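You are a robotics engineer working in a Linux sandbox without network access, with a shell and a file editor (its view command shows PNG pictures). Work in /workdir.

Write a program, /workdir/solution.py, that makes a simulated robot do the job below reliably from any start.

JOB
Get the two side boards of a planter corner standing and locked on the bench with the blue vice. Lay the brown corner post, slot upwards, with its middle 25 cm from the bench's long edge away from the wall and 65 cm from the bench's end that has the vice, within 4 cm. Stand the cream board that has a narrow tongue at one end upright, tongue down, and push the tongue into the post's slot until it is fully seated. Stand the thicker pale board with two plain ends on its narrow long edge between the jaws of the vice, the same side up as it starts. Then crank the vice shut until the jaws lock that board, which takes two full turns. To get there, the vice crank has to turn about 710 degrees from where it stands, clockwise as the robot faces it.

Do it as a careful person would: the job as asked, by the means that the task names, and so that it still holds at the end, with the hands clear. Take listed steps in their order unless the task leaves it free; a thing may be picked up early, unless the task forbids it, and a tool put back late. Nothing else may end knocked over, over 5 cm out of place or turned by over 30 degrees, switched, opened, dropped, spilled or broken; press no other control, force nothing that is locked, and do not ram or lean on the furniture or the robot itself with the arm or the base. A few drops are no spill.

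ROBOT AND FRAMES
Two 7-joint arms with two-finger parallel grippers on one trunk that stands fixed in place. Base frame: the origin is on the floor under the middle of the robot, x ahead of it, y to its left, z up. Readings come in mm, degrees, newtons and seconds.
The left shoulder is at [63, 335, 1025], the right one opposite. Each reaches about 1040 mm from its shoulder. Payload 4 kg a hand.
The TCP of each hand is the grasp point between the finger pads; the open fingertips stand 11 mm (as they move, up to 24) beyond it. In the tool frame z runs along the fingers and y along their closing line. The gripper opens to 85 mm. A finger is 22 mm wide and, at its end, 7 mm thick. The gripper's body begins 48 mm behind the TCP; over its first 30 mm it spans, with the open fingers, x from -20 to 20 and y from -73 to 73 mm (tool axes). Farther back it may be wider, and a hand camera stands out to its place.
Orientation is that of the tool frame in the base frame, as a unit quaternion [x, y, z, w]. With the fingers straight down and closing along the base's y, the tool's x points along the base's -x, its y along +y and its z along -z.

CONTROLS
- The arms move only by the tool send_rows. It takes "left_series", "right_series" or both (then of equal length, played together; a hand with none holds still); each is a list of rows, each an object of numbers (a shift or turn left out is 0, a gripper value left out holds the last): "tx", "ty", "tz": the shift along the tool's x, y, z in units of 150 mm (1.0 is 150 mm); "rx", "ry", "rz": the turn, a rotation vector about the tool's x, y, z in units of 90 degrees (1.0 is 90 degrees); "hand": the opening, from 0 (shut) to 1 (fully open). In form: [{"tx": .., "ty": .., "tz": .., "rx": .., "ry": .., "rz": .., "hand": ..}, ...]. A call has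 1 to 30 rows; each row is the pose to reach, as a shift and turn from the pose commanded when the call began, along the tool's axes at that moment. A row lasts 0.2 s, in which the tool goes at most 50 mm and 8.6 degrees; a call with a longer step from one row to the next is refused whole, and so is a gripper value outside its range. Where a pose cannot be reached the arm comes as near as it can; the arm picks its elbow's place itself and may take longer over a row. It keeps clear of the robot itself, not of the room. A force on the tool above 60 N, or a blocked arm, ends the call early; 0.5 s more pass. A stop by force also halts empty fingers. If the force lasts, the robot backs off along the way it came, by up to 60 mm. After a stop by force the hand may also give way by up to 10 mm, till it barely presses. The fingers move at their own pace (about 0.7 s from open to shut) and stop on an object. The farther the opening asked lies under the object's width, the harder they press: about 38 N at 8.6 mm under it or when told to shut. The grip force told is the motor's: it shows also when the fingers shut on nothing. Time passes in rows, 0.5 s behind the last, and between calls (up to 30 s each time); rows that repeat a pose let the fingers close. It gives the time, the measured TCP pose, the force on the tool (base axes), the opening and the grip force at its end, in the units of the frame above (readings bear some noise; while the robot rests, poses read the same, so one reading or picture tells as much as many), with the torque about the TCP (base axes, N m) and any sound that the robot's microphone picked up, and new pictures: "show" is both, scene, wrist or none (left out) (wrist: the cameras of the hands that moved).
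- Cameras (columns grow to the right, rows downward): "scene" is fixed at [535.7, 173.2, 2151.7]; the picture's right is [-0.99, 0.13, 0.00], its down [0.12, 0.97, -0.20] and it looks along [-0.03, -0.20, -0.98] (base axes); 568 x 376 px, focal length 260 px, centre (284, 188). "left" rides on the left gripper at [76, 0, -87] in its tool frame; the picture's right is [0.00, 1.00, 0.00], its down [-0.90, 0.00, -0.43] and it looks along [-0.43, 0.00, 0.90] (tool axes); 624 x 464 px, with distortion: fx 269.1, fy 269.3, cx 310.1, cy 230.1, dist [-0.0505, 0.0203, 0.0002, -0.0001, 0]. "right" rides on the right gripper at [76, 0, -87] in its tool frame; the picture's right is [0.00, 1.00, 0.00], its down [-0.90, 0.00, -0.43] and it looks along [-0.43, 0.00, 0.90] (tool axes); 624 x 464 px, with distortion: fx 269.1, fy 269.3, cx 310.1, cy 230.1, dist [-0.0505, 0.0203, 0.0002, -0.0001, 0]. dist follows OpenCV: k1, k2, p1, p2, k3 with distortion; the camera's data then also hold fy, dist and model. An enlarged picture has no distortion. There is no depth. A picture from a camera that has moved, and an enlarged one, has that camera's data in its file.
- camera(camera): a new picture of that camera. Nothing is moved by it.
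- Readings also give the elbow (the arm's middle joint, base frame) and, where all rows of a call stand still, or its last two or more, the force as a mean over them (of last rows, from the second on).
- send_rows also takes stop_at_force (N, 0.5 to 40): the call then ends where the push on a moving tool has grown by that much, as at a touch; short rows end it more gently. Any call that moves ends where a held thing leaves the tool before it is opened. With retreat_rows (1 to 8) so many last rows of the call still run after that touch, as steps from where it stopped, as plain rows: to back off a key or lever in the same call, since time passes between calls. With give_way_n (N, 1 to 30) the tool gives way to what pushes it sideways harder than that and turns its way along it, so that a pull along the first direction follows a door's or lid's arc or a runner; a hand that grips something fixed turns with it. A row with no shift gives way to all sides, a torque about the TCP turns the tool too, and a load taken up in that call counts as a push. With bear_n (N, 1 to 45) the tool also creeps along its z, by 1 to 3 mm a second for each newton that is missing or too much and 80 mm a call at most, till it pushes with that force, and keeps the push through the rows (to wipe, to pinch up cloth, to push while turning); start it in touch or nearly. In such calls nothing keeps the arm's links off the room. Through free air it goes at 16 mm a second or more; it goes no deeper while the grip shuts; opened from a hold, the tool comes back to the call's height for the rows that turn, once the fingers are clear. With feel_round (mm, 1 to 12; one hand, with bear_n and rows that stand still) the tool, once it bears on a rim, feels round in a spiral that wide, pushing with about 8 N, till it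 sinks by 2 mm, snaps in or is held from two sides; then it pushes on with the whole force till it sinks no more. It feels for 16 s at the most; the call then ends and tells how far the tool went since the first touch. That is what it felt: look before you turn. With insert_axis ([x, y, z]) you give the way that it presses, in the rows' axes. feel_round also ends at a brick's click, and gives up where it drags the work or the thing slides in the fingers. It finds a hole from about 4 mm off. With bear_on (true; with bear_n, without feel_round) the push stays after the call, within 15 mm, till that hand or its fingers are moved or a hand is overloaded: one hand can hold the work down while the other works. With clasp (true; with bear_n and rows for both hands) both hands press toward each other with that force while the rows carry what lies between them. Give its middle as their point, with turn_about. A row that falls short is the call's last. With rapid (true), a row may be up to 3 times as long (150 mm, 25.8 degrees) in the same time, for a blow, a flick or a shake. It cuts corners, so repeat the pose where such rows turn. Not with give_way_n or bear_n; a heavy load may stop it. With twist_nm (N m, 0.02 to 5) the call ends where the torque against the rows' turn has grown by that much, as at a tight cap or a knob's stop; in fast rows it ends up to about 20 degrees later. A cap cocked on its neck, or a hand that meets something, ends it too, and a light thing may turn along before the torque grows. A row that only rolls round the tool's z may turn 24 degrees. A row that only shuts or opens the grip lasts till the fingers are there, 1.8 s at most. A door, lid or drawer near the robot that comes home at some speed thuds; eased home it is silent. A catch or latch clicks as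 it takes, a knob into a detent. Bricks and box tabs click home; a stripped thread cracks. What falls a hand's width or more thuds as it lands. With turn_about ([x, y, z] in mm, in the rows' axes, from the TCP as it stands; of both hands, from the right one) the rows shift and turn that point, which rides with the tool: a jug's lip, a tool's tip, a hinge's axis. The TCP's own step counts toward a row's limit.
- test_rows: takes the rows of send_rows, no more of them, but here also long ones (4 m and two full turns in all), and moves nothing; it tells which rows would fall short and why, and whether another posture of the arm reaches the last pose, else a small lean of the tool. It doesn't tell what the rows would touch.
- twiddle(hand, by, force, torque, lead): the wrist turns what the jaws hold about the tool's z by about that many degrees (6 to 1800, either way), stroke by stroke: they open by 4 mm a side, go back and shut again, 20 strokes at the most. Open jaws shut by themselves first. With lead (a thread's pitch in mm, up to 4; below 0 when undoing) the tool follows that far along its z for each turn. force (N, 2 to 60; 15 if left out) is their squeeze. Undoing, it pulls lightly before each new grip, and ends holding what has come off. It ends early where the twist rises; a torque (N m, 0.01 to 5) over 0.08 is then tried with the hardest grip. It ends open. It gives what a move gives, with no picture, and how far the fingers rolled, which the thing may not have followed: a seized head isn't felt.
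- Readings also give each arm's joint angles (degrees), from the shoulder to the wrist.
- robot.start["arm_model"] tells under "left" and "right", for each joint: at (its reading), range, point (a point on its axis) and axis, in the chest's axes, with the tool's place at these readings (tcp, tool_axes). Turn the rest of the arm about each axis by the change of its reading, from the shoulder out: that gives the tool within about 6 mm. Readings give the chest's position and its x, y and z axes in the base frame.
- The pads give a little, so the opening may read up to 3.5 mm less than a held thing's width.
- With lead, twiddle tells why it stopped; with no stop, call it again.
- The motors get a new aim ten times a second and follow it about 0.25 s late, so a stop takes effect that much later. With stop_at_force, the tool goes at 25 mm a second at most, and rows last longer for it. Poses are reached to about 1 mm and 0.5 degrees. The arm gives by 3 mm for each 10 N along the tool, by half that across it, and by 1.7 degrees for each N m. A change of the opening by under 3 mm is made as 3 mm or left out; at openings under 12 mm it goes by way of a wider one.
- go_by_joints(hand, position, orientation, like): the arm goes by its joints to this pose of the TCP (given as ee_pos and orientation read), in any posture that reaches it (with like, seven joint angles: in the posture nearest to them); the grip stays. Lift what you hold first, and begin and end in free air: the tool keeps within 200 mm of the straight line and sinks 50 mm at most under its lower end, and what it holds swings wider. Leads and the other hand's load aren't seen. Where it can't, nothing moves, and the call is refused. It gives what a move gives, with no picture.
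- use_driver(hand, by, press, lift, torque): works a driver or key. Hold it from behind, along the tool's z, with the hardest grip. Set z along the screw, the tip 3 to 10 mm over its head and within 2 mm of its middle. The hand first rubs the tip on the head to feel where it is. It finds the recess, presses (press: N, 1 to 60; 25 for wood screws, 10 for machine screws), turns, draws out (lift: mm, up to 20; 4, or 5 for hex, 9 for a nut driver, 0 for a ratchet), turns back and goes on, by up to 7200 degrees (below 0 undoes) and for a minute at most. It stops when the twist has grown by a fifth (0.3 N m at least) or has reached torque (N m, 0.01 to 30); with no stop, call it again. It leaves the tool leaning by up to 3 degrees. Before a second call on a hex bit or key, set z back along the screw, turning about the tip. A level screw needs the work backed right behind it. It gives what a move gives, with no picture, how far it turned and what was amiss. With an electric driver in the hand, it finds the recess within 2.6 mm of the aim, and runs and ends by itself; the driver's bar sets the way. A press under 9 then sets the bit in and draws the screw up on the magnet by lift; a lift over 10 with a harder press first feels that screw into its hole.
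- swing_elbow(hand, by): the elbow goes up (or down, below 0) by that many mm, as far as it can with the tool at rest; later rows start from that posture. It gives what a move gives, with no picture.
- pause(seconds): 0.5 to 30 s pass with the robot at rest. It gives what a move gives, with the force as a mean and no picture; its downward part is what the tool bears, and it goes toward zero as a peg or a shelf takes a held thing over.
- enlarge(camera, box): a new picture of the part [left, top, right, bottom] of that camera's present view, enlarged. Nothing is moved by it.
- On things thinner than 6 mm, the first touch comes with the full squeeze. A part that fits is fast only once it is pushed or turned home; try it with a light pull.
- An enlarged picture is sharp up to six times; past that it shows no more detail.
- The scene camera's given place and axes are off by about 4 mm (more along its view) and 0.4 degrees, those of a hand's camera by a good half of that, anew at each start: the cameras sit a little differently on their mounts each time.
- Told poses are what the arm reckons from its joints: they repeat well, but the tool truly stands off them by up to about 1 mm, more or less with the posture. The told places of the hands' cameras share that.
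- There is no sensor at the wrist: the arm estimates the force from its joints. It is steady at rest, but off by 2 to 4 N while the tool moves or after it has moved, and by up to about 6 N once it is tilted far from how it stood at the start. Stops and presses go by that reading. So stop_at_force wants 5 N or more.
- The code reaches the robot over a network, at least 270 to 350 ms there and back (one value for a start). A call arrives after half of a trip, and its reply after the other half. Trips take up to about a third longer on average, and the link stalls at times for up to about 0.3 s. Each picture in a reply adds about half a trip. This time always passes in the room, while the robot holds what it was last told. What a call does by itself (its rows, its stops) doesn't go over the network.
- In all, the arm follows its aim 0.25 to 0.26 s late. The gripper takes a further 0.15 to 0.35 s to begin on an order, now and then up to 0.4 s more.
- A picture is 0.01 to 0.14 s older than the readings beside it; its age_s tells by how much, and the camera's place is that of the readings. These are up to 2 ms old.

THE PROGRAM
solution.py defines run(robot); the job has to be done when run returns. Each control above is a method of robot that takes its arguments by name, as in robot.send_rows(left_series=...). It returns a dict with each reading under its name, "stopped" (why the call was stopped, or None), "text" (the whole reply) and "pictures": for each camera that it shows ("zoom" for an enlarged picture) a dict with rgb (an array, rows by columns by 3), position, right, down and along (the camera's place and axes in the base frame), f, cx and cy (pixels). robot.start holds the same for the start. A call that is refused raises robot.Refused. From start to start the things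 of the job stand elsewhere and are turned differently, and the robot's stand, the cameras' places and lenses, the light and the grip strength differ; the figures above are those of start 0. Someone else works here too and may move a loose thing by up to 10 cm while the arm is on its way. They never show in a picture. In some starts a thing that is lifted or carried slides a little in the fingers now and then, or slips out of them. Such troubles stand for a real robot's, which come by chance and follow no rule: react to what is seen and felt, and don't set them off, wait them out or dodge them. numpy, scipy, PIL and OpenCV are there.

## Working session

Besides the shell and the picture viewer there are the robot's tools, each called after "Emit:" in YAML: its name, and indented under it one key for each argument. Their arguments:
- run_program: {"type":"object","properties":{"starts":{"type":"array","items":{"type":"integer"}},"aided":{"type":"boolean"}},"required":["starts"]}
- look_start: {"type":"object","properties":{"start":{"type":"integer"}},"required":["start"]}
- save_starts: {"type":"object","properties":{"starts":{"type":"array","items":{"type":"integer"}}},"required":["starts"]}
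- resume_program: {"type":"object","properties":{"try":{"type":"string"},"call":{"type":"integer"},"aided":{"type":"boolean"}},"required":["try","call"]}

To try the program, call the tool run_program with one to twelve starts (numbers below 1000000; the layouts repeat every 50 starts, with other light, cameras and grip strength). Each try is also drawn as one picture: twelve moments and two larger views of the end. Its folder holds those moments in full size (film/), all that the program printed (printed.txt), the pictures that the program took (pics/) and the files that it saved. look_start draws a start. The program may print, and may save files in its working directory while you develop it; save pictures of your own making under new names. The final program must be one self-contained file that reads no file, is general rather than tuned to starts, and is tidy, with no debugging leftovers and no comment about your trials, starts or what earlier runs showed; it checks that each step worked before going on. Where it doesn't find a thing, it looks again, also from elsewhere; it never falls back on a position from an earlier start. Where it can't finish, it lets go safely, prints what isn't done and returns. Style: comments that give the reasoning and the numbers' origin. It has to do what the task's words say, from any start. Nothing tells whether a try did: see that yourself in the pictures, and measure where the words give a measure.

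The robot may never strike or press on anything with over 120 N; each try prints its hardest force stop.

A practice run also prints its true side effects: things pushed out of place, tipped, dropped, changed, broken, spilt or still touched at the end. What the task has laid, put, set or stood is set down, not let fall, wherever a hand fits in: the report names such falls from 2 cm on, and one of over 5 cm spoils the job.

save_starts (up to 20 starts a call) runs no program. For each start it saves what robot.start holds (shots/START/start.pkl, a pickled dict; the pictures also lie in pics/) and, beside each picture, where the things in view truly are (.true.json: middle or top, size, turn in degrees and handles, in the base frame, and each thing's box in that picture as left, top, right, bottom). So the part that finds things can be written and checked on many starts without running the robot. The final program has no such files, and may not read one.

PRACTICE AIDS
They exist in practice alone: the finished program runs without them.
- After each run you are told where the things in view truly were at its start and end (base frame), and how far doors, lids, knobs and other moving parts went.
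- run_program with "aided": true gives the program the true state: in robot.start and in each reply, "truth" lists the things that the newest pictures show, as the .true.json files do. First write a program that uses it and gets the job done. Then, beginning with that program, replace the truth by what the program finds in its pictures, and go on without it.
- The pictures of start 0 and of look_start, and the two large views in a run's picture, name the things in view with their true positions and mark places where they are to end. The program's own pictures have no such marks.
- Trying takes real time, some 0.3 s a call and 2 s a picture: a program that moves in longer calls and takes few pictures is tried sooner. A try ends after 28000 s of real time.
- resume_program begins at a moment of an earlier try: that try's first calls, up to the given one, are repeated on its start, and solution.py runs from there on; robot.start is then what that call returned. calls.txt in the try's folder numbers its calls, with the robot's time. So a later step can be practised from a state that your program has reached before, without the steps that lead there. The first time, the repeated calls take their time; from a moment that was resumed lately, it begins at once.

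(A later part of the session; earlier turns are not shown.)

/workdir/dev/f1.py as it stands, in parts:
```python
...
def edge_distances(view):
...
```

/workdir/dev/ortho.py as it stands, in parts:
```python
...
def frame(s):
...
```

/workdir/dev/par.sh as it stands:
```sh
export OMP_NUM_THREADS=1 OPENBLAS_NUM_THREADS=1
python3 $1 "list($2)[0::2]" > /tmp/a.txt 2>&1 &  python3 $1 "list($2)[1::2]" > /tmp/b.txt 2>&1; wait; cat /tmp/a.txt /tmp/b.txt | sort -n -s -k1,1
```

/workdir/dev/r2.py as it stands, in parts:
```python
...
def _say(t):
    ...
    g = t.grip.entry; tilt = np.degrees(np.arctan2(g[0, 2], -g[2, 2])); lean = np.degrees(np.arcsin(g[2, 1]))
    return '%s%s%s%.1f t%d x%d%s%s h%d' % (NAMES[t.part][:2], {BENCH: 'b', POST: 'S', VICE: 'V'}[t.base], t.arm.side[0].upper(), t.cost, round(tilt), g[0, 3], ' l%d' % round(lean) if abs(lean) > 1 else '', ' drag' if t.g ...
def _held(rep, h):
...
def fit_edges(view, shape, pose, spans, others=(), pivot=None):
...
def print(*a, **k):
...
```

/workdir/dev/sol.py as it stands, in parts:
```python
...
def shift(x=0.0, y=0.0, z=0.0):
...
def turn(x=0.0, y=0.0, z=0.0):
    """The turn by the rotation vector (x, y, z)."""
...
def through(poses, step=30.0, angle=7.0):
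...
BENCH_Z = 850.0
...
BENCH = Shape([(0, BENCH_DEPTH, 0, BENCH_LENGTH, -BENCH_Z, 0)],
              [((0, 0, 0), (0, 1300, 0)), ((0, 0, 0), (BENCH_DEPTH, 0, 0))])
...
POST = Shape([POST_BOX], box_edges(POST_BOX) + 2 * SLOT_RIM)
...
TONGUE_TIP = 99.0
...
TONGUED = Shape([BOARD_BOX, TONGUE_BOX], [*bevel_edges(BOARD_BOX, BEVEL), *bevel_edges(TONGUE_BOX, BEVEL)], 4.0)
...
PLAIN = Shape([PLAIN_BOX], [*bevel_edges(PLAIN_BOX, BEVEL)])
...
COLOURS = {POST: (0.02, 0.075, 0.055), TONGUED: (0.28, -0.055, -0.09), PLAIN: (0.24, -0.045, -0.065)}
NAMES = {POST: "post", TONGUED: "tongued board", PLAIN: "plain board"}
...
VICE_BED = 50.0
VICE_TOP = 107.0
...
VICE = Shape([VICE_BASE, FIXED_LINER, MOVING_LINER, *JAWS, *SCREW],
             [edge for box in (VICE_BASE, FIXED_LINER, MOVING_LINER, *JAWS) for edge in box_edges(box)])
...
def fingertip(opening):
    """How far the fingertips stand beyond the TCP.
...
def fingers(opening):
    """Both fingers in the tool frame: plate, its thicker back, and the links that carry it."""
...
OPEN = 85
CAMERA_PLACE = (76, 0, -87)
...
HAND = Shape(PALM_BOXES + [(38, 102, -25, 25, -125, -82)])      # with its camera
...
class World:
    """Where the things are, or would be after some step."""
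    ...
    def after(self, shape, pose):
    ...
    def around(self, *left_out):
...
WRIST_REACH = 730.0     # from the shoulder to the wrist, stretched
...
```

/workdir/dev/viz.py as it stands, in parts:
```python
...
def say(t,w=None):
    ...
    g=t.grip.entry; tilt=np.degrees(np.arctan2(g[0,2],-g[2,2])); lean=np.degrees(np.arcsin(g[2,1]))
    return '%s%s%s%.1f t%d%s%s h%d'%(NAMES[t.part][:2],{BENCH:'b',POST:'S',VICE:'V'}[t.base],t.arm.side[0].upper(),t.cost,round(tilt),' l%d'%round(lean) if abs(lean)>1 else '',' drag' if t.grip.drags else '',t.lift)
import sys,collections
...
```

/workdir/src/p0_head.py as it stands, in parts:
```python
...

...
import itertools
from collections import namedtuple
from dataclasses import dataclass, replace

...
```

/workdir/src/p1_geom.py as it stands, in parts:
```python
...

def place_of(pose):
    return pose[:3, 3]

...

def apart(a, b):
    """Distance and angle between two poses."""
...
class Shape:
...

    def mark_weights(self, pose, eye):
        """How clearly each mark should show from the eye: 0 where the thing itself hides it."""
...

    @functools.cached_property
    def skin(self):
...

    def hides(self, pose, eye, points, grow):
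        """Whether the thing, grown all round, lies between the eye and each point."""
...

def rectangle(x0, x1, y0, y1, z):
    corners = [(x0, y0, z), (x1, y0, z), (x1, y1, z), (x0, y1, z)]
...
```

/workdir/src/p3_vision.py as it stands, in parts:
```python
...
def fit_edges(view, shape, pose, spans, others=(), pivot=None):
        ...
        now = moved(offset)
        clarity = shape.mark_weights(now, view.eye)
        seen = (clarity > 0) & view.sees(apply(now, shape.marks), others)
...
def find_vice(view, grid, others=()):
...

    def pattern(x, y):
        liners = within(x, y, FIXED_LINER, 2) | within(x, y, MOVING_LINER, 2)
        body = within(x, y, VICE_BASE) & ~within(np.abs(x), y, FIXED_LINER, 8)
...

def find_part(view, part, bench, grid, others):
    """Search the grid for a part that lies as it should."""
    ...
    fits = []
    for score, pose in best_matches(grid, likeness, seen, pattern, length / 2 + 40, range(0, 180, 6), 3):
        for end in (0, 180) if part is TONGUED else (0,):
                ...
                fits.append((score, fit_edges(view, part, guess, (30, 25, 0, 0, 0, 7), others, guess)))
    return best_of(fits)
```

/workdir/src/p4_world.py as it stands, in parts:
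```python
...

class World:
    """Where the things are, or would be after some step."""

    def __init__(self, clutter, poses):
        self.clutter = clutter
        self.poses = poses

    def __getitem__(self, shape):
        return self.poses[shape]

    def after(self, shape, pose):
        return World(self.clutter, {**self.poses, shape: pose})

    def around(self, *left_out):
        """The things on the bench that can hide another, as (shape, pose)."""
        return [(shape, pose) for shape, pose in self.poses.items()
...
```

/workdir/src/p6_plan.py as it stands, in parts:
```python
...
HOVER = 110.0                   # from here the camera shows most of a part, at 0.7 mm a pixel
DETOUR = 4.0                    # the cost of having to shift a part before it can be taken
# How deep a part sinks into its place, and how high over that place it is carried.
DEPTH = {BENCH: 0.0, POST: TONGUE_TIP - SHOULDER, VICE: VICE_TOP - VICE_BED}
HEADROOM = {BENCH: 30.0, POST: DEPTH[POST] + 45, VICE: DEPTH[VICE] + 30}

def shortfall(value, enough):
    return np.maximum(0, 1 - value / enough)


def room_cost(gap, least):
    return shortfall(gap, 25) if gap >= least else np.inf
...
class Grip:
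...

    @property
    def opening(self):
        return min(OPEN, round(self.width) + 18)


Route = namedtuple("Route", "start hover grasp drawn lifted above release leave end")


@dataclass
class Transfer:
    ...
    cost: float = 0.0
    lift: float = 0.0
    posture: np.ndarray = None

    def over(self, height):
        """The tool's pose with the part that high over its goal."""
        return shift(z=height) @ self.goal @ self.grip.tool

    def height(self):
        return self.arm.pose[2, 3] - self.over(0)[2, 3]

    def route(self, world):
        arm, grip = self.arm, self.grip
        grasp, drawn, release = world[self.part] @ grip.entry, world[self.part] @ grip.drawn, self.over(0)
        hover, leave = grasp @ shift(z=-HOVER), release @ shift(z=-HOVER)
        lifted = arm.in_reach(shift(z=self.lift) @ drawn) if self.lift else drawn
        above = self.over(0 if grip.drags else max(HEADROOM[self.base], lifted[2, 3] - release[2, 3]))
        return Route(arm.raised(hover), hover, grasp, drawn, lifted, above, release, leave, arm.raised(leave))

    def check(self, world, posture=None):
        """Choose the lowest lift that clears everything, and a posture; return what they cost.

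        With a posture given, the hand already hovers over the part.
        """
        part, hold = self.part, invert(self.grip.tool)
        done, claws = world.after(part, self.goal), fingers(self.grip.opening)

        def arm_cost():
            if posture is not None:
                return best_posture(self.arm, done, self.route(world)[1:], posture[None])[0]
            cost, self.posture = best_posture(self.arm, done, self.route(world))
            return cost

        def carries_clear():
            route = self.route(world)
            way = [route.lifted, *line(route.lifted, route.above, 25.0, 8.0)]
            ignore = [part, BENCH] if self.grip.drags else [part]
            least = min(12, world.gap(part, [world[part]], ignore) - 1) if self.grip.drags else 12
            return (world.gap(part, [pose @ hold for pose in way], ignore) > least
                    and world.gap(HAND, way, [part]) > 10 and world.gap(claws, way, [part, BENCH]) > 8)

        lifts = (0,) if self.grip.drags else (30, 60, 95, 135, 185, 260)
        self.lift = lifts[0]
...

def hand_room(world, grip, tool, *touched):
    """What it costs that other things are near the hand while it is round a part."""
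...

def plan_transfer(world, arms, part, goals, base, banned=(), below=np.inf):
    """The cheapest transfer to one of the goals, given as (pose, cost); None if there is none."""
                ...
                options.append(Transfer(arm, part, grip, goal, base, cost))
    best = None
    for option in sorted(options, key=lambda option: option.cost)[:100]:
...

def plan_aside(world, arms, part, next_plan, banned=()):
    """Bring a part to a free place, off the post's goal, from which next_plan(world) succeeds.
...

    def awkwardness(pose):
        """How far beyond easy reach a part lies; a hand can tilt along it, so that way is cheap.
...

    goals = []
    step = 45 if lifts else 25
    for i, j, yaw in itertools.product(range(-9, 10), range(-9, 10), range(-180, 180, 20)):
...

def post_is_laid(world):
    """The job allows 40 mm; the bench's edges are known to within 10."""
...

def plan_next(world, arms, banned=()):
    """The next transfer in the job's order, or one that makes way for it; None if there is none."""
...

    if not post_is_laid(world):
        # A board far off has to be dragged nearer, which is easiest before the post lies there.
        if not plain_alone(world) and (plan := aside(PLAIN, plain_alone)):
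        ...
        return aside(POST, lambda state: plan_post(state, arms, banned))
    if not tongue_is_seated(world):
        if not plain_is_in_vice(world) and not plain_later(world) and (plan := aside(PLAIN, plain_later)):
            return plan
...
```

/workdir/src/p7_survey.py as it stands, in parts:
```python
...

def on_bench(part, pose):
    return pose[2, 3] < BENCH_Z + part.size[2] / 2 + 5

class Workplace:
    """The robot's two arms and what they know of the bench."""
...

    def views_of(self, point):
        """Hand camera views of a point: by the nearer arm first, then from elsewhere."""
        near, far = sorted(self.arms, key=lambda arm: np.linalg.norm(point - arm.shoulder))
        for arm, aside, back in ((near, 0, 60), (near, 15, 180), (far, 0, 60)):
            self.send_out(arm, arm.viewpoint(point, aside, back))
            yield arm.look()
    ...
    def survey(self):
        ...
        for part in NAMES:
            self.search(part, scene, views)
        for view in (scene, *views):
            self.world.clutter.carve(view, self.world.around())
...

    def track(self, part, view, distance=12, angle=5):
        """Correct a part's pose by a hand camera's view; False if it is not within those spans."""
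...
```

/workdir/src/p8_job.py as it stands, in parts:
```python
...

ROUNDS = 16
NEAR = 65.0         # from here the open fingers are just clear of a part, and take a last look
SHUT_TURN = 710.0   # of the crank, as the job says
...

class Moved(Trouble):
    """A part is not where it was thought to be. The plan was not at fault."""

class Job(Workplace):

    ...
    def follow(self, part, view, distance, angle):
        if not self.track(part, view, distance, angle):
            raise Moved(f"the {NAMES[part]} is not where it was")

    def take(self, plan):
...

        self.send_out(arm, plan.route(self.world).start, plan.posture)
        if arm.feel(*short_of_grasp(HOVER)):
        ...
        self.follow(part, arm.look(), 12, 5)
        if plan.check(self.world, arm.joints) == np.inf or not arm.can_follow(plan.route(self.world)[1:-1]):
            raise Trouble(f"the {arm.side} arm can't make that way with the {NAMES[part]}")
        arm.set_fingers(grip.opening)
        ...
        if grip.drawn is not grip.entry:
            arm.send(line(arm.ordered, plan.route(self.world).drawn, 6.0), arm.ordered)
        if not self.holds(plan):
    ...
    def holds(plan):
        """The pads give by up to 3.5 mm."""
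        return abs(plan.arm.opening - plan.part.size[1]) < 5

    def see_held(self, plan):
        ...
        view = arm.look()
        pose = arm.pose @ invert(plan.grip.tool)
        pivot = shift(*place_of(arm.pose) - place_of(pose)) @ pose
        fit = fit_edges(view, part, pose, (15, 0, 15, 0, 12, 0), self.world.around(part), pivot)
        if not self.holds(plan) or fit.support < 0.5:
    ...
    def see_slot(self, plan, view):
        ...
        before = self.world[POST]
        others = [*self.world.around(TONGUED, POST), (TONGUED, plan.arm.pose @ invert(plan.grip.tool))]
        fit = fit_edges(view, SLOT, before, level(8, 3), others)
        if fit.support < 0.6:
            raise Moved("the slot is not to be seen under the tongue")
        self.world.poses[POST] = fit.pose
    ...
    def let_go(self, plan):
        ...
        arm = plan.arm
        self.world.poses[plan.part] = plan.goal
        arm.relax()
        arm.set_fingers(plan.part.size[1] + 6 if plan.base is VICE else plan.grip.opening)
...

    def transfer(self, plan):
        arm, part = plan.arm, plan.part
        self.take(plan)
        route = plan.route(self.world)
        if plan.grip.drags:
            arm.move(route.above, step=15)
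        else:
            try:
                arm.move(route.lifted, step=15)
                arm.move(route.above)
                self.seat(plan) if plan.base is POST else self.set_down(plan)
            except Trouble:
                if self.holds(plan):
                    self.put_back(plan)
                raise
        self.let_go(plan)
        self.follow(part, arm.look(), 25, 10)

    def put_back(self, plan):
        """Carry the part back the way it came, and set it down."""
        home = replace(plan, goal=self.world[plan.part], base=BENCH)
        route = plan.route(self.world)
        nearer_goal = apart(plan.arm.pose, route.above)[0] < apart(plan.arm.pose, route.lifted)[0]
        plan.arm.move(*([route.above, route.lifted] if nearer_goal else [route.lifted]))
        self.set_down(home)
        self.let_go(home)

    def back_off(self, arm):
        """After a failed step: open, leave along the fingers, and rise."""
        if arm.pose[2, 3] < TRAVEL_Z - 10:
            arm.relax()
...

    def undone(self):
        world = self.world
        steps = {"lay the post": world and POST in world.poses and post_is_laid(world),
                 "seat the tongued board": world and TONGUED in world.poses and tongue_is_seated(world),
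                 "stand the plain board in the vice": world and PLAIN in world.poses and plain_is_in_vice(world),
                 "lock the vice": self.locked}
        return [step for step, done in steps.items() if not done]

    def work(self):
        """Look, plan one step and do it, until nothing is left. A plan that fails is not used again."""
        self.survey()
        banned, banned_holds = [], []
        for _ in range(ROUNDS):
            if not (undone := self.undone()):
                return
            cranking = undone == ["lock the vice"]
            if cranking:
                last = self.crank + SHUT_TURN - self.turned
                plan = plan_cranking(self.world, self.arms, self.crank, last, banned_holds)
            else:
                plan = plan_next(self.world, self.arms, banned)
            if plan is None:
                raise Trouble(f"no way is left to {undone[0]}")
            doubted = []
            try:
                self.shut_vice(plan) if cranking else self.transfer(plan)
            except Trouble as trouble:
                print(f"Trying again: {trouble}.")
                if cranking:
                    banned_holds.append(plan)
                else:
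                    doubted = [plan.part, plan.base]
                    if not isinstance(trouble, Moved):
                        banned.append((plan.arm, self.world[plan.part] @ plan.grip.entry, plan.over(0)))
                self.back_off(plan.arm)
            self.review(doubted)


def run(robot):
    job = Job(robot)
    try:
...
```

```bash
cd /workdir; cp -r src /tmp/src_v20; python3 - <<'E'
def edit(p, *pairs):
    s=open('src/'+p).read()
    for a,b in pairs:
        assert s.count(a)==1,(p,a[:60],s.count(a)); s=s.replace(a,b)
    open('src/'+p,'w').write(s)
def between(p,a,b):
    s=open('src/'+p).read(); i=s.index(a); return s[i:s.index(b,i) if b else None]

edit('p1_geom.py',
('''def place_of(pose):''','''def apply_each(poses, points):
    """The points under each of a stack of poses."""
    return points @ poses[:, :3, :3].transpose(0, 2, 1) + poses[:, None, :3, 3]


def stack(rotations, places):
    poses = np.tile(np.eye(4), (len(places), 1, 1))
    poses[:, :3, :3], poses[:, :3, 3] = rotations.as_matrix(), places
    return poses


def place_of(pose):'''),
(between('p1_geom.py','    def mark_weights','    @functools.cached_property'),
'''    def mark_weights(self, eye, which=slice(None)):
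        """How clearly each mark should show from an eye in the thing's frame; 0 if it is hidden."""
        marks = self.marks[which]
        first, second = ((normals[which] * (eye - marks)).sum(-1) > 0 for normals in self.facets)
        # A bevel's rim is plain to see on the outline, and faint between two facets in view.
        bevelled = self.facets[0].any()
        weights = np.where(first & second, 0.3, first | second) if bevelled else 1.0
        return weights * ~self.cuts(eye, marks, -BEVEL if bevelled else -0.4)

'''),
(between('p1_geom.py','    def hides','def rectangle'),
'''    def cuts(self, starts, ends, grow):
        """Whether the thing, grown all round, cuts each of these lines in its own frame."""
        starts, rays = starts[..., None, :], (ends - starts)[..., None, :] + 1e-9
        a, b = (self.low - grow - starts) / rays, (self.high + grow - starts) / rays
        enter, leave = np.minimum(a, b).max(-1), np.maximum(a, b).min(-1)
        return ((enter < leave) & (enter > 0) & (enter < 1)).any(-1)

    def hides(self, pose, eye, points, grow):
        return self.cuts(apply(invert(pose), eye), apply(invert(pose), points), grow)

    def half_height(self, pose):
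        """For a shape about its middle: how far it reaches down in a pose, or in each of a stack."""
        return np.abs(pose[..., 2, :3]) @ self.size / 2


'''))

edit('p3_vision.py',
('clarity = shape.mark_weights(now, view.eye)','clarity = shape.mark_weights(apply(invert(now), view.eye))'),
(between('p3_vision.py','def find_part','    def pattern(x, y):\n        x, y = np.abs'),
'''def likeness(part, off):
    """How much each difference from the bench's colour looks like a part's top, from 0 to 1.

    Shade changes the light but hardly the hue, so the light counts a quarter. Overexposure
    changes how far a colour lies from the bench's, but little in which direction.
    """
    wanted, found = np.multiply(COLOURS[part], (0.25, 1, 1)), off * (0.25, 1, 1)
    along = found @ wanted / np.linalg.norm(wanted)
    cosine = along / (np.linalg.norm(found, axis=2) + 1e-6)
    return np.clip(along / np.linalg.norm(wanted) / 0.8, 0, 1) * np.clip((cosine - 0.6) * 4, 0, 1)


def find_part(view, part, bench, grid, others):
    """Search the grid for a part that lies as it should."""
    length, width, height = part.size
    colour, seen = view.from_above(grid, height, others)
    alike = likeness(part, colour - bench_colour(view, bench, others))

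'''),
('best_matches(grid, likeness, seen','best_matches(grid, alike, seen'),
('''    return best_of(fits)
''','''    return best_of(fits)


class Evidence:
    """A view, prepared for scoring thousands of poses of a part at once, each from 0 to 1."""

    def __init__(self, view, part, bench, others):
        self.view, self.part = view, part
        pixels = np.dstack(np.meshgrid(*map(np.arange, view.extent)))
        rays = np.dstack([(pixels - view.centre) / view.focal, np.ones(pixels.shape[:2])])
        self.seen = view.sees(apply(view.pose, 500 * rays.reshape(-1, 3))).reshape(pixels.shape[:2])
        self.alike = likeness(part, view.colour - bench_colour(view, bench, others))
        # Edges are what fit_edges takes for one, here in hundredths of the picture's grain.
        colour = np.float32(view.colour * (0.5, 1, 1) * 100 / view.grain)
        dx, dy = (cv2.Sobel(colour, cv2.CV_32F, *order) / 4 for order in ((1, 0), (0, 1)))
        edges = cv2.Canny(np.int16(dx), np.int16(dy), 200, 350, L2gradient=True) > 0
        across = np.degrees(np.arctan2(2 * (dx * dy).sum(2), (dx * dx - dy * dy).sum(2))) / 2
        self.edge_distances = np.array([
            ndimage.distance_transform_edt(~edges | (np.abs(wrap(across + 90 - along, 180)) > 20))
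            for along in range(0, 180, 15)])

    def cells(self, pixels):
        columns, rows = np.moveaxis(np.rint(pixels).astype(int).clip(0, self.view.extent - 1), -1, 0)
        return rows, columns

    def colour(self, middle_lines):
        """How well the colour fits just over the part's middle line. What is not seen counts 0.4."""
        cells = self.cells(self.view.project(middle_lines + (0, 0, self.part.size.min() / 2)))
        return np.where(self.seen[cells], self.alike[cells], 0.4).mean(1)

    def outline(self, poses, reach):
        """How near some 90 marks are to edges that run their way, within reach pixels."""
        part, view = self.part, self.view
        which = slice(None, None, len(part.marks) // 90 | 1)
        weights = part.mark_weights((view.eye - poses[:, None, :3, 3]) @ poses[:, :3, :3], which)
        pixels = view.project(apply_each(poses, part.marks[which]))
        runs = view.project(apply_each(poses, part.marks[which] + part.mark_directions[which])) - pixels
        ways, cells = np.rint(heading(np.moveaxis(runs, -1, 0)) / 15).astype(int) % 12, self.cells(pixels)
        hits = np.where(self.seen[cells], shortfall(self.edge_distances[(ways, *cells)], reach), 0.3)
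        return (hits * weights).sum(1) / weights.sum(1)


class PoseSearch:
    """Finds a part in any pose: leaning on something, lying on top of it, rolled over or on end."""

    def __init__(self, views, part, bench, others):
        self.evidence = [Evidence(view, part, bench, others) for view in views]
        self.part, self.others = part, others
        self.random = np.random.default_rng(0)

    def score(self, poses, reach):
        """With no reach, by colour alone. A pose inside another thing or the bench loses half."""
        lines = apply_each(poses, np.outer(np.linspace(-0.4, 0.4, 7), (self.part.size[0], 0, 0)))
        points = lines.reshape(-1, 3)
        room = np.min([points[:, 2] - BENCH_Z, *(shape.distance(pose, points) for shape, pose in self.others)], 0)
        scores = [0.3 * each.colour(lines) + (0.7 * each.outline(poses, reach) if reach else 0)
                  for each in self.evidence]
        return np.mean(scores, 0) - shortfall(room.clip(0), 8).reshape(len(poses), -1).mean(1) / 2

    def guesses(self, near, count=150000):
        """The likeliest of many poses round a point. Most rest on the bench with a face nearly up."""
        random = self.random
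        pitch = random.uniform(-90, 90, count) * random.choice((0, 0.5, 1), count)
        roll = 90 * random.integers(4, size=count) + random.uniform(-45, 45, count) * random.choice((0, 0, 1), count)
        poses = stack(Rotation.from_euler("ZYX", np.c_[random.uniform(0, 360, count), pitch, roll], degrees=True),
                      near + random.normal(0, 90, (count, 3)))
        poses[:, 2, 3] = BENCH_Z + self.part.half_height(poses) + random.uniform(-40, VICE_TOP + 10, count).clip(0)
        for reach, keep in ((0, 6000), (12, 200)):
            poses = poses[np.argsort(-self.score(poses, reach))[:keep]]
        return poses

    def refine(self, poses, reaches):
        """Let each pose climb by ever smaller random steps, halving the field; the best, and its score."""
        for reach in reaches:
            brood = int(np.clip(2400 / len(poses), 16, 100))
            for _ in range(4):
                sizes = reach * self.random.uniform(0.1, 1.2, (len(poses) * brood, 1))
                sizes[::brood] = 0
                turns, shifts = self.random.normal(size=(2, len(sizes), 3)) * sizes
                # A turn about the part's length moves its edges far less than the other turns do.
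                trials = poses.repeat(brood, 0) @ stack(Rotation.from_rotvec(turns * (2, 0.6, 0.6), True), shifts)
                scores = self.score(trials, reach).reshape(-1, brood)
                poses = trials[scores.argmax(1) + brood * np.arange(len(poses))]
            poses = poses[np.argsort(-scores.max(1))[:(len(poses) + 1) // 2]]
        return poses[0], scores.max()
'''))
edit('p1_geom.py',('''def apart(a, b):''','''def shortfall(value, enough):
    return np.maximum(0, 1 - value / enough)


def apart(a, b):'''))
edit('p6_plan.py',('''def shortfall(value, enough):
    return np.maximum(0, 1 - value / enough)


''',''))
E
sh dev/build.sh; cd dev; cat > f3.py <<'E'
from viz import *
from t20 import samples
def describe(part,pose,t):
    P=apply(pose,part.skin)[:,2]; tilt=np.degrees(np.arccos(min(1,abs(pose[2,2]))))
    return 'err %s tilt %d/%d foot %d/%d top %d/%d'%((place_of(pose)-t['centre']).round().astype(int),round(tilt),min(t['tilt'],180-t['tilt']),P.min(),t['foot_top_z'][0],P.max(),t['foot_top_z'][1])
if __name__=='__main__':
  sel=eval(sys.argv[1]); rng=np.random.default_rng(1)
  for k,(d,f) in enumerate(samples()):
    if k not in sel: continue
    part=KEYS[f['shape']]; views=[d.view(n) for n in f['ns'][:3]]; w=World(None,{KEYS[k]:p for k,p in f['poses'].items()}); t=f['truth'][TN[part]]
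    a=rng.uniform(0,6.3); R=(10,8,6,4,3,2.5,2.5)
    t0=time.time(); S=PoseSearch(views,part,w[BENCH],w.around(part)); pose,s=S.refine(S.guesses(np.array(t['centre'])+170*np.array([np.cos(a),np.sin(a),0])),R); t0=time.time()-t0
    # the other pale board, searched where it is not; and the post where it is
    o=PLAIN if part is TONGUED else TONGUED
    S=PoseSearch(views,o,w[BENCH],w.after(part,pose).around(o)); p2,s2=S.refine(S.guesses(place_of(pose)),R)
    out='| other %.2f off %d'%(s2,np.linalg.norm(place_of(p2)-f['truth'][TN[o]]['centre']))
    if part is TONGUED:
        S=PoseSearch(views,POST,w[BENCH],w.around(POST,TONGUED)); p2,s2=S.refine(S.guesses(place_of(pose)),R); out+=' | post %.2f %s'%(s2,describe(POST,p2,f['truth'][TN[POST]])[:28])
    print(k,d.path.split('start')[1],f['shape'],'%.2f'%s,describe(part,pose,t)[:28],'%.0fs'%t0,out,flush=True)
E
sh par.sh f3.py 'range(15)'
```

```text
0 9 tongued 0.86 err [-1  0 -3] tilt 1/0 foot 18s | other 0.58 off 404 | post 0.83 err [-2 -1 -2] tilt 1/0 foot
1 9 plain 0.87 err [-1 -1  0] tilt 33/33 fo 19s | other 0.54 off 470
2 10 tongued 0.88 err [ 0 -2  0] tilt 2/0 foot 17s | other 0.79 off 1 | post 0.73 err [ 1 -1 -2] tilt 1/0 foot
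3 10 plain 0.77 err [0 3 0] tilt 2/0 foot 89 17s | other 0.60 off 484
4 11 tongued 0.87 err [ 3  0 -1] tilt 1/0 foot 16s | other 0.76 off 5 | post 0.75 err [ 1 -1 -1] tilt 1/0 foot
5 11 plain 0.81 err [-1 -2  1] tilt 20/19 fo 16s | other 0.55 off 384
6 12 tongued 0.88 err [0 0 1] tilt 87/87 foot  15s | other 0.55 off 463 | post 0.78 err [ 1  0 -2] tilt 1/0 foot
7 13 tongued 0.85 err [ 3  1 -3] tilt 3/0 foot 16s | other 0.58 off 749 | post 0.86 err [ 2 -1 -1] tilt 1/0 foot
8 13 plain 0.78 err [ 2 -2  0] tilt 50/50 fo 17s | other 0.51 off 618
9 14 tongued 0.88 err [ 3  0 -2] tilt 2/0 foot 15s | other 0.56 off 428 | post 0.85 err [ 3 -1 -1] tilt 1/0 foot
10 14 plain 0.87 err [ 0 -1  1] tilt 1/0 foot 17s | other 0.48 off 707
11 15 tongued 0.79 err [3 0 0] tilt 2/0 foot 84 15s | other 0.81 off 3 | post 0.91 err [4 0 0] tilt 1/0 foot 84
12 15 plain 0.88 err [-2 -1 -1] tilt 90/90 fo 16s | other 0.82 off 4
13 16 tongued 0.84 err [ 3 -2 -2] tilt 26/27 fo 16s | other 0.85 off 3 | post 0.79 err [ 2 -1 -1] tilt 1/0 foot
14 16 plain 0.83 err [-1 -1  1] tilt 36/36 fo 16s | other 0.70 off 1
```

```bash
cd /workdir; cat > dev/ed.py <<'E'
def edit(p, *pairs):
    s=open('/workdir/src/'+p).read()
    for a,b in pairs:
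        assert s.count(a)==1,(p,a[:60],s.count(a)); s=s.replace(a,b)
    open('/workdir/src/'+p,'w').write(s)
def between(p,a,b):
    s=open('/workdir/src/'+p).read(); i=s.index(a); return s[i:s.index(b,i) if b else None]
E
cd dev; python3 - <<'E'
from ed import *
edit('p4_world.py',
(between('p4_world.py','class World:','    def around'),
'''class World:
    """Where the things are, or would be after some step, and which parts came there by a fall."""

    def __init__(self, clutter, poses, fallen=()):
        self.clutter = clutter
        self.poses = poses
        self.fallen = set(fallen)

    def __getitem__(self, shape):
        return self.poses[shape]

    def after(self, shape, pose):
        return World(self.clutter, {**self.poses, shape: pose}, self.fallen - {shape})

'''),
(between('p4_world.py','    def gap',None),
'''    def gaps(self, shape, poses, ignore=()):
        """The room that a shape has at each of these poses."""
        points = apply_each(np.array(poses), shape.skin)
        return self.distance(points.reshape(-1, 3), ignore).reshape(len(poses), -1).min(1)

    def gap(self, shape, poses, ignore=()):
        return self.gaps(shape, poses, ignore).min()


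def on_bench(part, pose):
    """Whether a part rests on the bench with one of its faces."""
    return np.abs(pose[2, :3]).max() > 0.9999 and abs(pose[2, 3] - part.half_height(pose) - BENCH_Z) < 1


def lies_well(part, pose):
    """As at the start. The tongued board is as good on its back or on an edge."""
    return on_bench(part, pose) and (abs(pose[2, 0]) < 0.5 if part is TONGUED else pose[2, 2] > 0.5)


def laid_flat(part, pose):
    """The part at the same place on the bench, with its length level and its z axis up."""
    yaw = heading(pose[:, 0]) if abs(pose[2, 0]) < 0.9 else heading(pose[:, 1]) - 90
    return shift(*pose[:2, 3], BENCH_Z + part.size[2] / 2) @ turn(z=yaw)


def settled(part, pose):
    """The pose made exact if it is, within the search's errors, one that rests on the bench."""
    axis = np.abs(pose[2, :3]).argmax()
    if abs(pose[2, axis]) < np.cos(np.radians(7)) or pose[2, 3] - part.size[axis] / 2 > BENCH_Z + 8:
        return pose
    righting = np.degrees(np.cross(pose[:3, axis] / pose[2, axis], (0, 0, 1)))
    exact = turn(*righting) @ pose
    exact[:3, 3] = *pose[:2, 3], BENCH_Z + part.size[axis] / 2
    return exact
'''))

edit('p6_plan.py',
('''    @property
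    def opening(self):
        return min(OPEN, round(self.width) + 18)


Route = namedtuple("Route", "start hover grasp drawn lifted above release leave end")
''','''    @property
    def opening(self):
        return min(OPEN, round(self.width) + 18)


def from_above(tool):
    """Whether a hand comes at least 15 degrees from above, and leans less than 55 to a side."""
    return tool[2, 2] < -0.25 and abs(tool[2, 1]) < 0.82
'''),
(between('p6_plan.py','    lift: float = 0.0','def hand_room'),
'''    posture: np.ndarray = None
    carry: list = None      # the tool's poses from the part's place to just over its goal

    def over(self, height):
        """The tool's pose with the part that high over its goal."""
        return shift(z=height) @ self.goal @ self.grip.tool

    def height(self):
        return self.arm.pose[2, 3] - self.over(0)[2, 3]

    def held(self):
        """The part's pose, going by the hand's."""
        return self.arm.pose @ invert(self.grip.tool)

    def approach(self, world):
        grasp = world[self.part] @ self.grip.entry
        return [self.arm.raised(grasp @ shift(z=-HOVER)), grasp @ shift(z=-HOVER), grasp]

    def departure(self):
        leave = self.over(0) @ shift(z=-HOVER)
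        return [self.over(0), leave, self.arm.raised(leave)]

    def clear(self, world, poses):
        """Whether the loaded hand has room at each pose. A dragged part may keep what it has."""
        part, grip = self.part, self.grip
        ignore = [part, BENCH] if grip.drags else [part]
        least = min(12, world.gap(part, [world[part]], ignore) - 1) if grip.drags else 12
        return ((world.gaps(part, poses @ invert(grip.tool), ignore) > least)
                & (world.gaps(HAND, poses, [part]) > 10)
                & (world.gaps(fingers(grip.opening), poses, [part, BENCH]) > 8))

    def lowest_carry(self, world, waypoints):
        """Raise each pose on the way just enough to clear things: a part that slips falls little."""
        way = np.array([waypoints[0], *through(waypoints, 25.0)])
        if self.grip.drags:
            return list(way) if self.clear(world, way).all() else None

        def at_heights(poses, heights):
            return np.array([self.arm.in_reach(shift(z=height - pose[2, 3]) @ pose)
                             for pose, height in zip(poses, heights)])

        parts = way @ invert(self.grip.tool)
        heights = way[:, 2, 3] - parts[:, 2, 3] + self.part.half_height(parts) + BENCH_Z + HEADROOM[BENCH]
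        heights[0] = max(heights[0], way[0, 2, 3] + 20)
        heights[-1] = max(heights[-1], self.over(HEADROOM[self.base])[2, 3])
        blocked = np.arange(len(way))
        for rise in (0, 20, 20, 20, 25, 25, 30, 40, 50):
            heights[blocked] += rise
            blocked = blocked[~self.clear(world, at_heights(way[blocked], heights[blocked]))]
            if not len(blocked):
                break
        # Each height holds for its neighbours too, and the way to it is a ramp.
        steps = np.abs(np.subtract.outer(*2 * [np.arange(len(way))]))
        way = at_heights(way, (heights - 30 * np.maximum(steps - 1, 0)).max(1))
        return [*way, self.over(way[-1, 2, 3] - self.over(0)[2, 3])] if self.clear(world, way).all() else None

    def check(self, world, posture=None):
        """Choose the way to carry the part, and a posture; return what they cost.

        With a posture given, the hand already hovers over the part.
        """
        done, claws = world.after(self.part, self.goal), fingers(self.grip.opening)
        approach, departure = self.approach(world), self.departure()

        def follow(carry):
            if posture is None:
                return best_posture(self.arm, done, approach + carry + departure)
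            return best_posture(self.arm, done, approach[1:] + carry + departure, posture[None])

        drawn, release = world[self.part] @ self.grip.drawn, self.over(0)
        if follow([drawn, self.over(HEADROOM[self.base] * (not self.grip.drags))])[0] == np.inf:
            return np.inf
        for state, waypoints in ((world, approach), (done, departure[::-1])):
            way = through(waypoints)[:-1]
            if state.gap(HAND, way) < 5 or state.gap(claws, way, [self.part, self.base]) < 3:
                return np.inf
        routes = [[drawn, release]]
        if self.base is VICE:
            # Coming in along the gap, a board that slips falls into it and stays right side up.
            beside = shift(*RUN_UP * world[VICE][:3, 1]) @ release
            routes.insert(0, [drawn, beside, release])
        for rank, waypoints in enumerate(routes):
            if carry := self.lowest_carry(world, waypoints):
                cost, chosen = follow([drawn, *carry[:-1:2], carry[-1]])
                if cost < np.inf:
                    self.carry, self.posture = carry, chosen
                    return cost + rank + (max(pose[2, 3] for pose in carry) - carry[-1][2, 3]) / 200
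        return np.inf


def square_hold(size, tilt, offset, depth):
    """The tool's pose with the fingertips' lowest corner that deep, the pads' middle at the offset."""
    tip, sine, cosine = fingertip(size[1]), np.sin(np.radians(tilt)), np.cos(np.radians(tilt))
    z = size[2] / 2 - depth + tip * cosine + 11 * abs(sine)
    return hand_pose(offset - (tip - 10) * sine, 0, z, 0, tilt)


def square_grips(part, base, roll):
    """The grips that come at one of the part's four long faces."""
    length, width, height = size = part.size[[0, 2, 1]] if roll % 180 else part.size
    if base is POST:
        # Tilted toward the tongue, the hand ends up tilted the other way once the board stands,
        # with the camera below, where it sees tongue and slot. The mass centre is at -10.
        ways, depths = itertools.product((0,), (25, 35, 45, 55), (-10, -45, -75)), (24, 18)
    elif base is VICE:
        # The board stands 11 mm above the jaws; only the thin last 7 mm of a finger fit beside it.
        ways, depths = itertools.product((0, 180), (0, 15, -15, 30, -30, 45), (0,)), (18,)
    else:
        ways = itertools.product((0, 180), (0, 15, -15, 30, -30, 45, 60, 70), (0, 30 - length / 2, 15 - length / 2))
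        depths = (min(34, height - 6), 20)
    for side, tilt, offset in ways:
        for depth in depths:
            tool = turn(x=roll) @ turn(z=side) @ square_hold(size, tilt, offset, depth)
            x, _, z = apply(invert(tool), (TONGUE_TIP + 20, 0, 0)) - CAMERA_PLACE
            if part.distance(invert(tool), HAND.skin).min() < 5 or (base is POST and x > 0.23 * z):
                continue    # the palm would touch, or the slot would lie beyond the picture's rim
            drags = base is BENCH and offset != 0
            cost = abs(tilt - 35 * (base is POST)) / 60 + abs(offset) / 100 + shortfall(depth, 34) + drags
            yield Grip(tool, tool, tool, width, drags, cost)
            break


def leaning_grips(part):
    """For a board that lies crosswise and too far off, the hand leans over it from the side.

    The far pad takes the far top edge and the near fingertip the near face. Drawn toward the
    robot, the board then rolls on its near bottom edge until it lies flat between the pads.
    """
    length, width, height = part.size
    for side, sign, (lean, depth), tilt, offset in itertools.product(
            (0, 180), (1, -1), ((15, 20), (25, 20), (35, 20), (45, 15)), (0, 25), (0, 30 - length / 2)):
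        far = sign * width / 2
        held = square_hold(part.size, tilt, offset, depth)
        span = (width + (depth - 4) * np.sin(np.radians(lean))) / np.cos(np.radians(lean))
        # The far pad keeps its place on the edge while the fingers shut, and grow 4 mm longer.
        opened = shift(y=-sign * (span - width) / 2) @ held
        entry, drawn = (turn(z=side) @ edge @ turn(x=sign * lean) @ invert(edge) @ tool for edge, tool in
                        ((shift(0, far, height / 2), opened), (shift(0, -far, -height / 2), held)))
        cost = 2.5 + lean / 15 + 2 * shortfall(depth, 20) + tilt / 60 + abs(offset) / 100 + (offset != 0)
        yield Grip(entry, drawn, turn(z=side) @ held, span, offset != 0, cost)


@functools.lru_cache(maxsize=None)
def grips(part, base):
    """The ways to hold a part that is to be put on base."""
    rolls = (0,) if base is VICE else (0, 90, 180, 270)
    found = [grip for roll in rolls for grip in square_grips(part, base, roll)]
    return found + list(leaning_grips(part) if (part, base) == (PLAIN, BENCH) else ())


'''),
(between('p6_plan.py','def plan_transfer','    best = None'),
'''def holds_in_reach(world, arms, part, base):
    """The (arm, grip, cost) by which a part can be taken where it is."""
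    pose = world[part]
    for arm, grip in itertools.product(arms, grips(part, base)):
        grasp = pose @ grip.entry
        needs_bench = grip.drags or grip.drawn is not grip.entry
        if from_above(grasp) and (lies_well(part, pose) or not needs_bench) and arm.reaches(grasp):
            if (room := hand_room(world, grip, grasp, part, BENCH)) < np.inf:
                yield arm, grip, grip.cost + room + shortfall(WRIST_REACH - arm.stretch(grasp), 70)


def plan_transfer(world, arms, part, goals, base, banned=(), below=np.inf):
    """The cheapest transfer to one of the goals, given as (pose, cost); None if there is none."""
    options = []
    for (arm, grip, hold_cost), (goal, cost) in itertools.product(holds_in_reach(world, arms, part, base), goals):
        grasp, release = world[part] @ grip.entry, goal @ grip.tool
        cost += (hold_cost + shortfall(WRIST_REACH - arm.stretch(release), 70)
                 + abs(wrap(heading(release[:, 1]) - heading(grasp[:, 1]))) / 300)
        if (from_above(release) and arm.stretch(release) < WRIST_REACH - 6
                and (not grip.drags or goal[2, :3] @ world[part][2, :3] > 0.5)
                and not any(arm is other and max(apart(grasp, a) + apart(release, b)) < 10 for other, a, b in banned)):
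            options.append(Transfer(arm, part, grip, goal, base, cost))
'''),
(between('p6_plan.py','def plan_aside','    def awkwardness'),
'''def plan_aside(world, arms, part, next_plan, banned=(), on_end=False):
    """Bring a part to a free place, off the post's goal, from which next_plan(world) succeeds.

    Failing that, to any free place clearly nearer to the robot.
    """
    bench, start = world[BENCH], laid_flat(part, world[part])
    centre = apply(bench, [(*POST_GOAL, 30)])
    # How it is to rest there, against how it first lay; all stances fill the same space.
    if on_end:
        stances = [turn(z=side) @ turn(y=end) for side in (0, 180) for end in (90, -90)]
    elif part is TONGUED:
        edge = 90 * (abs(world[part][2, 1]) > abs(world[part][2, 2]) + 0.2)
        stances = [turn(x=edge), turn(x=edge + 180)]
    else:
        stances = [turn(), turn(z=180)]
    stances = [shift(z=part.half_height(stance) - part.size[2] / 2) @ stance for stance in stances]
    holds = [(arm, stance @ grip.tool, grip.drags) for arm, grip, _ in holds_in_reach(world, arms, part, BENCH)
             for stance in stances if from_above(stance @ grip.tool)]
    if not holds:
        return None

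'''),
(between('p6_plan.py','    goals = []\n    step','def post_is_laid'),
'''    places = []
    step = 25 if all(drags for *_, drags in holds) else 45
    for i, j, yaw in itertools.product(range(-9, 10), range(-9, 10), range(-180, 180, 20)):
        place = shift(i * step, j * step) @ start @ turn(z=yaw)
        cost = np.hypot(i, j) * step / 400 + abs(yaw) / 300
        if (abs(yaw) <= 90 or part is TONGUED) and cost > 0.1:
            places.append((place, cost + awkwardness(place)))
    fallback, tried = None, []
    queue = [(cost, k, 0) for k, (_, cost) in enumerate(places)]
    heapq.heapify(queue)
    while queue and len(tried) < 60:
        cost, k, judged = heapq.heappop(queue)
        place = places[k][0]
        goal = place @ stances[0]
        if not judged:
            if apply(invert(bench) @ goal, part.skin)[:, :2].min() > 5:
                # The post, 155 mm to its corners, should be free to lie any way round.
                cost += 0 if part is POST else 6 * shortfall(part.distance(goal, centre)[0], 185)
                gap = world.gap(part, [goal], [part, BENCH])
                if gap > 20:
                    heapq.heappush(queue, (cost + 2 * shortfall(gap, 55), k, 1))
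            continue
        if (any(np.less(apart(place, other), (2.5 * step, 15)).all() for other in tried)
                or all(arm.stretch(place @ tool) > WRIST_REACH - 6 for arm, tool, _ in holds)):
            continue
        tried.append(place)
        useful = next_plan(world.after(part, goal))
        if useful or (not fallback and awkwardness(place) < awkwardness(start) - 0.5):
            plan = plan_transfer(world, arms, part, [(place @ stance, cost) for stance in stances], BENCH, banned)
            if plan and useful:
                return plan
            fallback = fallback or plan
    return fallback


'''),
(between('p6_plan.py','def post_is_laid','def plan_next'),
'''def in_place(world, part):
    """Whether a part has been set down where the job wants it."""
    if part not in world.poses or part in world.fallen:
        return False
    pose = world[part]
    if part is POST:
        # The job allows 40 mm; the bench's edges are known to within 10.
        return lies_well(POST, pose) and np.hypot(*(invert(world[BENCH]) @ pose)[:2, 3] - POST_GOAL) < 25
    if part is TONGUED:
        return in_place(world, POST) and any(np.less(apart(pose, in_slot(world[POST], side)), (5, 5)).all()
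                                             for side in (90, -90))
    across, along, up = (invert(world[VICE]) @ pose)[:3, 3] - (0, 0, VICE_BED + PLAIN.size[2] / 2)
    return abs(across) < 15 and abs(along) < 40 and abs(up) < 5 and pose[2, 2] > 0.99


'''),
('''    if not post_is_laid(world):
''','''    # A part that has fallen askew is first laid as it should lie. A hand can't roll it a quarter
    # turn without meeting the bench, so if need be it is stood on end and taken anew from there.
    for part, next_plan in ((TONGUED, tongued if in_place(world, POST) else bool), (PLAIN, plain_alone), (POST, bool)):
        if not lies_well(part, world[part]) and not in_place(world, part):
            if plan := (aside(part, next_plan) or aside(part, bool) or plan_aside(
                    world, arms, part, lambda state: plan_aside(state, arms, part, bool), banned, on_end=True)):
                return plan
    if not in_place(world, POST):
'''),
('''    if not tongue_is_seated(world):
        if not plain_is_in_vice(world) and''','''    if not in_place(world, TONGUED):
        if not in_place(world, PLAIN) and'''),
('''DETOUR = 4.0                    # the cost of having to shift a part before it can be taken
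''','''DETOUR = 4.0                    # the cost of having to shift a part before it can be taken
RUN_UP = 200.0                  # from the vice's middle to where the plain board is about clear of it
'''))
edit('p0_head.py',('from collections import namedtuple\n',''))

edit('p7_survey.py',
(between('p7_survey.py','def on_bench','class Workplace'),''),
('''    def views_of(self, point):
        """Hand camera views of a point: by the nearer arm first, then from elsewhere."""
        near, far = sorted(self.arms, key=lambda arm: np.linalg.norm(point - arm.shoulder))
        for arm, aside, back in ((near, 0, 60), (near, 15, 180), (far, 0, 60)):
''','''    def views_of(self, point):
        """Three views of a point by the nearer hand, from places some 20 cm apart."""
        arm = min(self.arms, key=lambda arm: np.linalg.norm(point - arm.shoulder))
        for aside, back in ((0, 60), (20, 120), (-20, 120)):
'''),
('''            self.search(part, scene, views)
        for view in (scene, *views):''','''            self.find(part, scene, views)
        for view in (scene, *views):'''),
(between('p7_survey.py','    def track',None),
'''    def hints(self, part, scene):
        """Where a part seems to lie: by the scene picture, then by hand views along the bench."""
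        yield self.spot(part, scene)
        for along in (450, 800, 1150):
            for view in self.views_of(apply(self.world[BENCH], (280, along, 0))):
                yield self.spot(part, view)

    def find(self, part, scene, views):
        """Find a part that lies as at the start, and make sure of it from close by."""
        for hint in self.hints(part, scene):
            for view in () if hint is None else self.views_of(place_of(hint)):
                views.append(view)
                if (pose := self.spot(part, view, hint)) is not None:
                    self.world.poses[part] = pose
                    return
        raise Trouble(f"the {NAMES[part]} is nowhere to be seen")

    def track(self, part, view, distance=12, angle=5):
        """Correct a part's pose by a hand camera's view; False if it is not within those spans."""
        pose, others = self.world[part], self.world.around(part)
        if not on_bench(part, pose) and not in_place(self.world, part):
            pose, _ = PoseSearch([view], part, self.world[BENCH], others).refine(pose[None].repeat(8, 0), (6, 4, 3))
        fit = fit_edges(view, part, pose, level(distance, angle), others)
        # Only a part on the bench can be shifted lengthwise, which its ends alone would show.
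        if fit.support < 0.5 or (fit.ends < 0.45 and on_bench(part, pose)):
            return False
        self.world.poses[part] = fit.pose
        return True

    def find_again(self, part, scene):
        """Find a part that has been moved or has fallen, however it rests now."""
        world, last = self.world, self.world[part]
        if in_place(world, part) and any(self.track(part, view) for view in self.views_of(place_of(last))):
            return
        del world.poses[part]
        for hint in itertools.chain([last], self.hints(part, scene)):
            if hint is None:
                continue
            views = list(self.views_of(place_of(hint)))
            search = PoseSearch(views, part, world[BENCH], world.around())
            lying = [pose for view in views[:2] if (pose := self.spot(part, view, hint)) is not None]
            pose, score = search.refine(np.array([*lying, *search.guesses(place_of(hint))]), (10, 8, 6, 4, 3, 2.5, 2.5))
            # A part that is there scores over 0.7, and the best of what merely looks like it 0.6.
            if score > 0.66:
                # Top and bottom look alike. The top is still up, or points the way the part toppled.
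                away = (place_of(pose) - place_of(last)) * (1, 1, 0)
                if pose[:3, 2] @ (last[:3, 2] + away / (2 * np.linalg.norm(away) + 1)) < 0:
                    pose = pose @ turn(x=180)
                world.poses[part] = settled(part, pose)
                self.track(part, views[0], 8, 3)
                return
        raise Trouble(f"the {NAMES[part]} is nowhere to be seen")

    def review(self, doubted):
        """Check in a scene picture that the loose parts lie where they did; else find them anew."""
        scene = self.scene()
        for part in NAMES:
            pose = self.world[part]
            moved = part in doubted
            if not moved and on_bench(part, pose) and abs(pose[2, 2]) > 0.5:
                seen = self.spot(part, scene, pose)
                moved = (seen is None or apart(seen, pose)[0] > 20
                         or abs(wrap(heading(seen[:, 0]) - heading(pose[:, 0]), 180)) > 8)
            if moved:
                self.find_again(part, scene)
'''))

edit('p8_job.py',
('ROUNDS = 16\n','ROUNDS = 24         # the job takes four to seven steps, and a fall may add three\n'),
(between('p8_job.py','class Moved','class Job'),''),
('raise Moved(f"the {NAMES[part]} is not','raise Trouble(f"the {NAMES[part]} is not'),
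('raise Moved("the slot','raise Trouble("the slot'),
('plan.route(self.world).start, plan.posture','plan.approach(self.world)[0], plan.posture'),
('''        if plan.check(self.world, arm.joints) == np.inf or not arm.can_follow(plan.route(self.world)[1:-1]):
''','''        if (plan.check(self.world, arm.joints) == np.inf
                or not arm.can_follow([*short_of_grasp(0), *plan.carry[:-1:3], plan.carry[-1], plan.over(0)])):
'''),
('plan.route(self.world).drawn, 6.0','self.world[part] @ grip.drawn, 6.0'),
('''        return abs(plan.arm.opening - plan.part.size[1]) < 5''','''        return abs(plan.arm.opening - np.abs(plan.grip.tool[:3, 1]).round() @ plan.part.size) < 5'''),
('''        pose = arm.pose @ invert(plan.grip.tool)
        pivot = shift(*place_of(arm.pose) - place_of(pose)) @ pose
        fit = fit_edges(view, part, pose, (15, 0, 15, 0, 12, 0), self.world.around(part), pivot)''',
'''        pivot = shift(*place_of(arm.pose) - place_of(plan.held())) @ plan.held()
        spans = (15, 0, 15, 0, 12, 0) if abs(plan.grip.tool[1, 1]) > 0.5 else (15, 15, 0, 0, 0, 12)
        fit = fit_edges(view, part, plan.held(), spans, self.world.around(part), pivot)'''),
('(TONGUED, plan.arm.pose @ invert(plan.grip.tool))','(TONGUED, plan.held())'),
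('''        self.world.poses[plan.part] = plan.goal
        arm.relax()''','''        self.world = self.world.after(plan.part, plan.goal)
        arm.relax()'''),
(between('p8_job.py','    def transfer','    def back_off'),
'''    def transfer(self, plan):
        arm, part = plan.arm, plan.part
        self.take(plan)
        try:
            arm.move(plan.carry[0], step=15)
            arm.move(*plan.carry[1:], step=15 if plan.grip.drags else 45)
            if plan.base is POST:
                self.seat(plan)
            elif not plan.grip.drags:
                self.set_down(plan)
        except Trouble:
            if self.holds(plan):
                self.put_back(plan)
            self.world.poses[part] = plan.held()
            self.world.fallen.add(part)
            raise
        self.let_go(plan)
        self.follow(part, arm.look(), 25, 10)

    @staticmethod
    def put_back(plan):
        """Carry the part back the way it came if that can be done, and lower it until it bears."""
        arm = plan.arm
        if plan.grip.drawn is plan.grip.entry:
            nearest = np.argmin([apart(arm.pose, pose)[0] for pose in plan.carry])
            arm.go(*plan.carry[nearest::-1])
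        if Job.holds(plan):
            arm.feel(shift(z=BENCH_Z - arm.pose[2, 3]) @ arm.pose)

'''),
(between('p8_job.py','    def undone','def run'),
'''    def undone(self):
        steps = {POST: "lay the post", TONGUED: "seat the tongued board", PLAIN: "stand the plain board in the vice"}
        undone = [step for part, step in steps.items() if not (self.world and in_place(self.world, part))]
        return undone if self.locked else [*undone, "lock the vice"]

    def move_a_part(self, banned):
        """Do the next transfer; return the things whose places are in doubt after it."""
        plan = plan_next(self.world, self.arms, banned) or (banned and plan_next(self.world, self.arms))
        if not plan:
            raise Trouble(f"no way is left to {self.undone()[0]}")
        attempt = (plan.arm, self.world[plan.part] @ plan.grip.entry, plan.over(0))
        try:
            self.transfer(plan)
            return []
        except Trouble as trouble:
            print(f"Trying again: {trouble}.")
            banned.append(attempt)
            self.back_off(plan.arm)
            return [plan.part, plan.base]

    def turn_the_crank(self, banned):
        plan = plan_cranking(self.world, self.arms, self.crank, self.crank + SHUT_TURN - self.turned, banned)
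        if not plan:
            raise Trouble("no way is left to hold the crank")
        try:
            self.shut_vice(plan)
        except Trouble as trouble:
            print(f"Trying again: {trouble}.")
            banned.append(plan)
            self.back_off(plan.arm)

    def work(self):
        """Look, plan one step and do it, until nothing is left. A way that fails yields to others."""
        self.survey()
        banned_transfers, banned_holds = [], []
        for _ in range(ROUNDS):
            if not self.undone():
                return
            if self.undone() == ["lock the vice"]:
                self.turn_the_crank(banned_holds)
                self.review([])
            else:
                self.review(self.move_a_part(banned_transfers))


'''))
E
cd /workdir; sed -i "s/' drag' if t.grip.drags else '', t.lift)/' drag' if t.grip.drags else '', max(p[2, 3] for p in t.carry) - t.carry[0][2, 3]) + (' END' if abs(t.goal[2, 0]) > .5 and t.base is BENCH else '')/" dev/r2.py
sed -i "s/' drag' if t.grip.drags else '',t.lift)/' drag' if t.grip.drags else '',max(p[2,3] for p in t.carry)-t.carry[0][2,3])+(' END' if abs(t.goal[2,0])>.5 and t.base is BENCH else '')/" dev/viz.py
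sh dev/build.sh; cat dev/t10.py
```

```text
from viz import *
import sys
for s in eval(sys.argv[1]):
    w,arms=true_world(s); t0=time.time(); out='%2d '%s
    for k in range(9):
        if post_is_laid(w) and tongue_is_seated(w) and plain_is_in_vice(w): break
        p=plan_next(w,arms); out+=' | '+say(p)
        if p is None: break
        w=w.after(p.part,p.goal)
    print(out,'%.0fs'%(time.time()-t0),flush=True)
```

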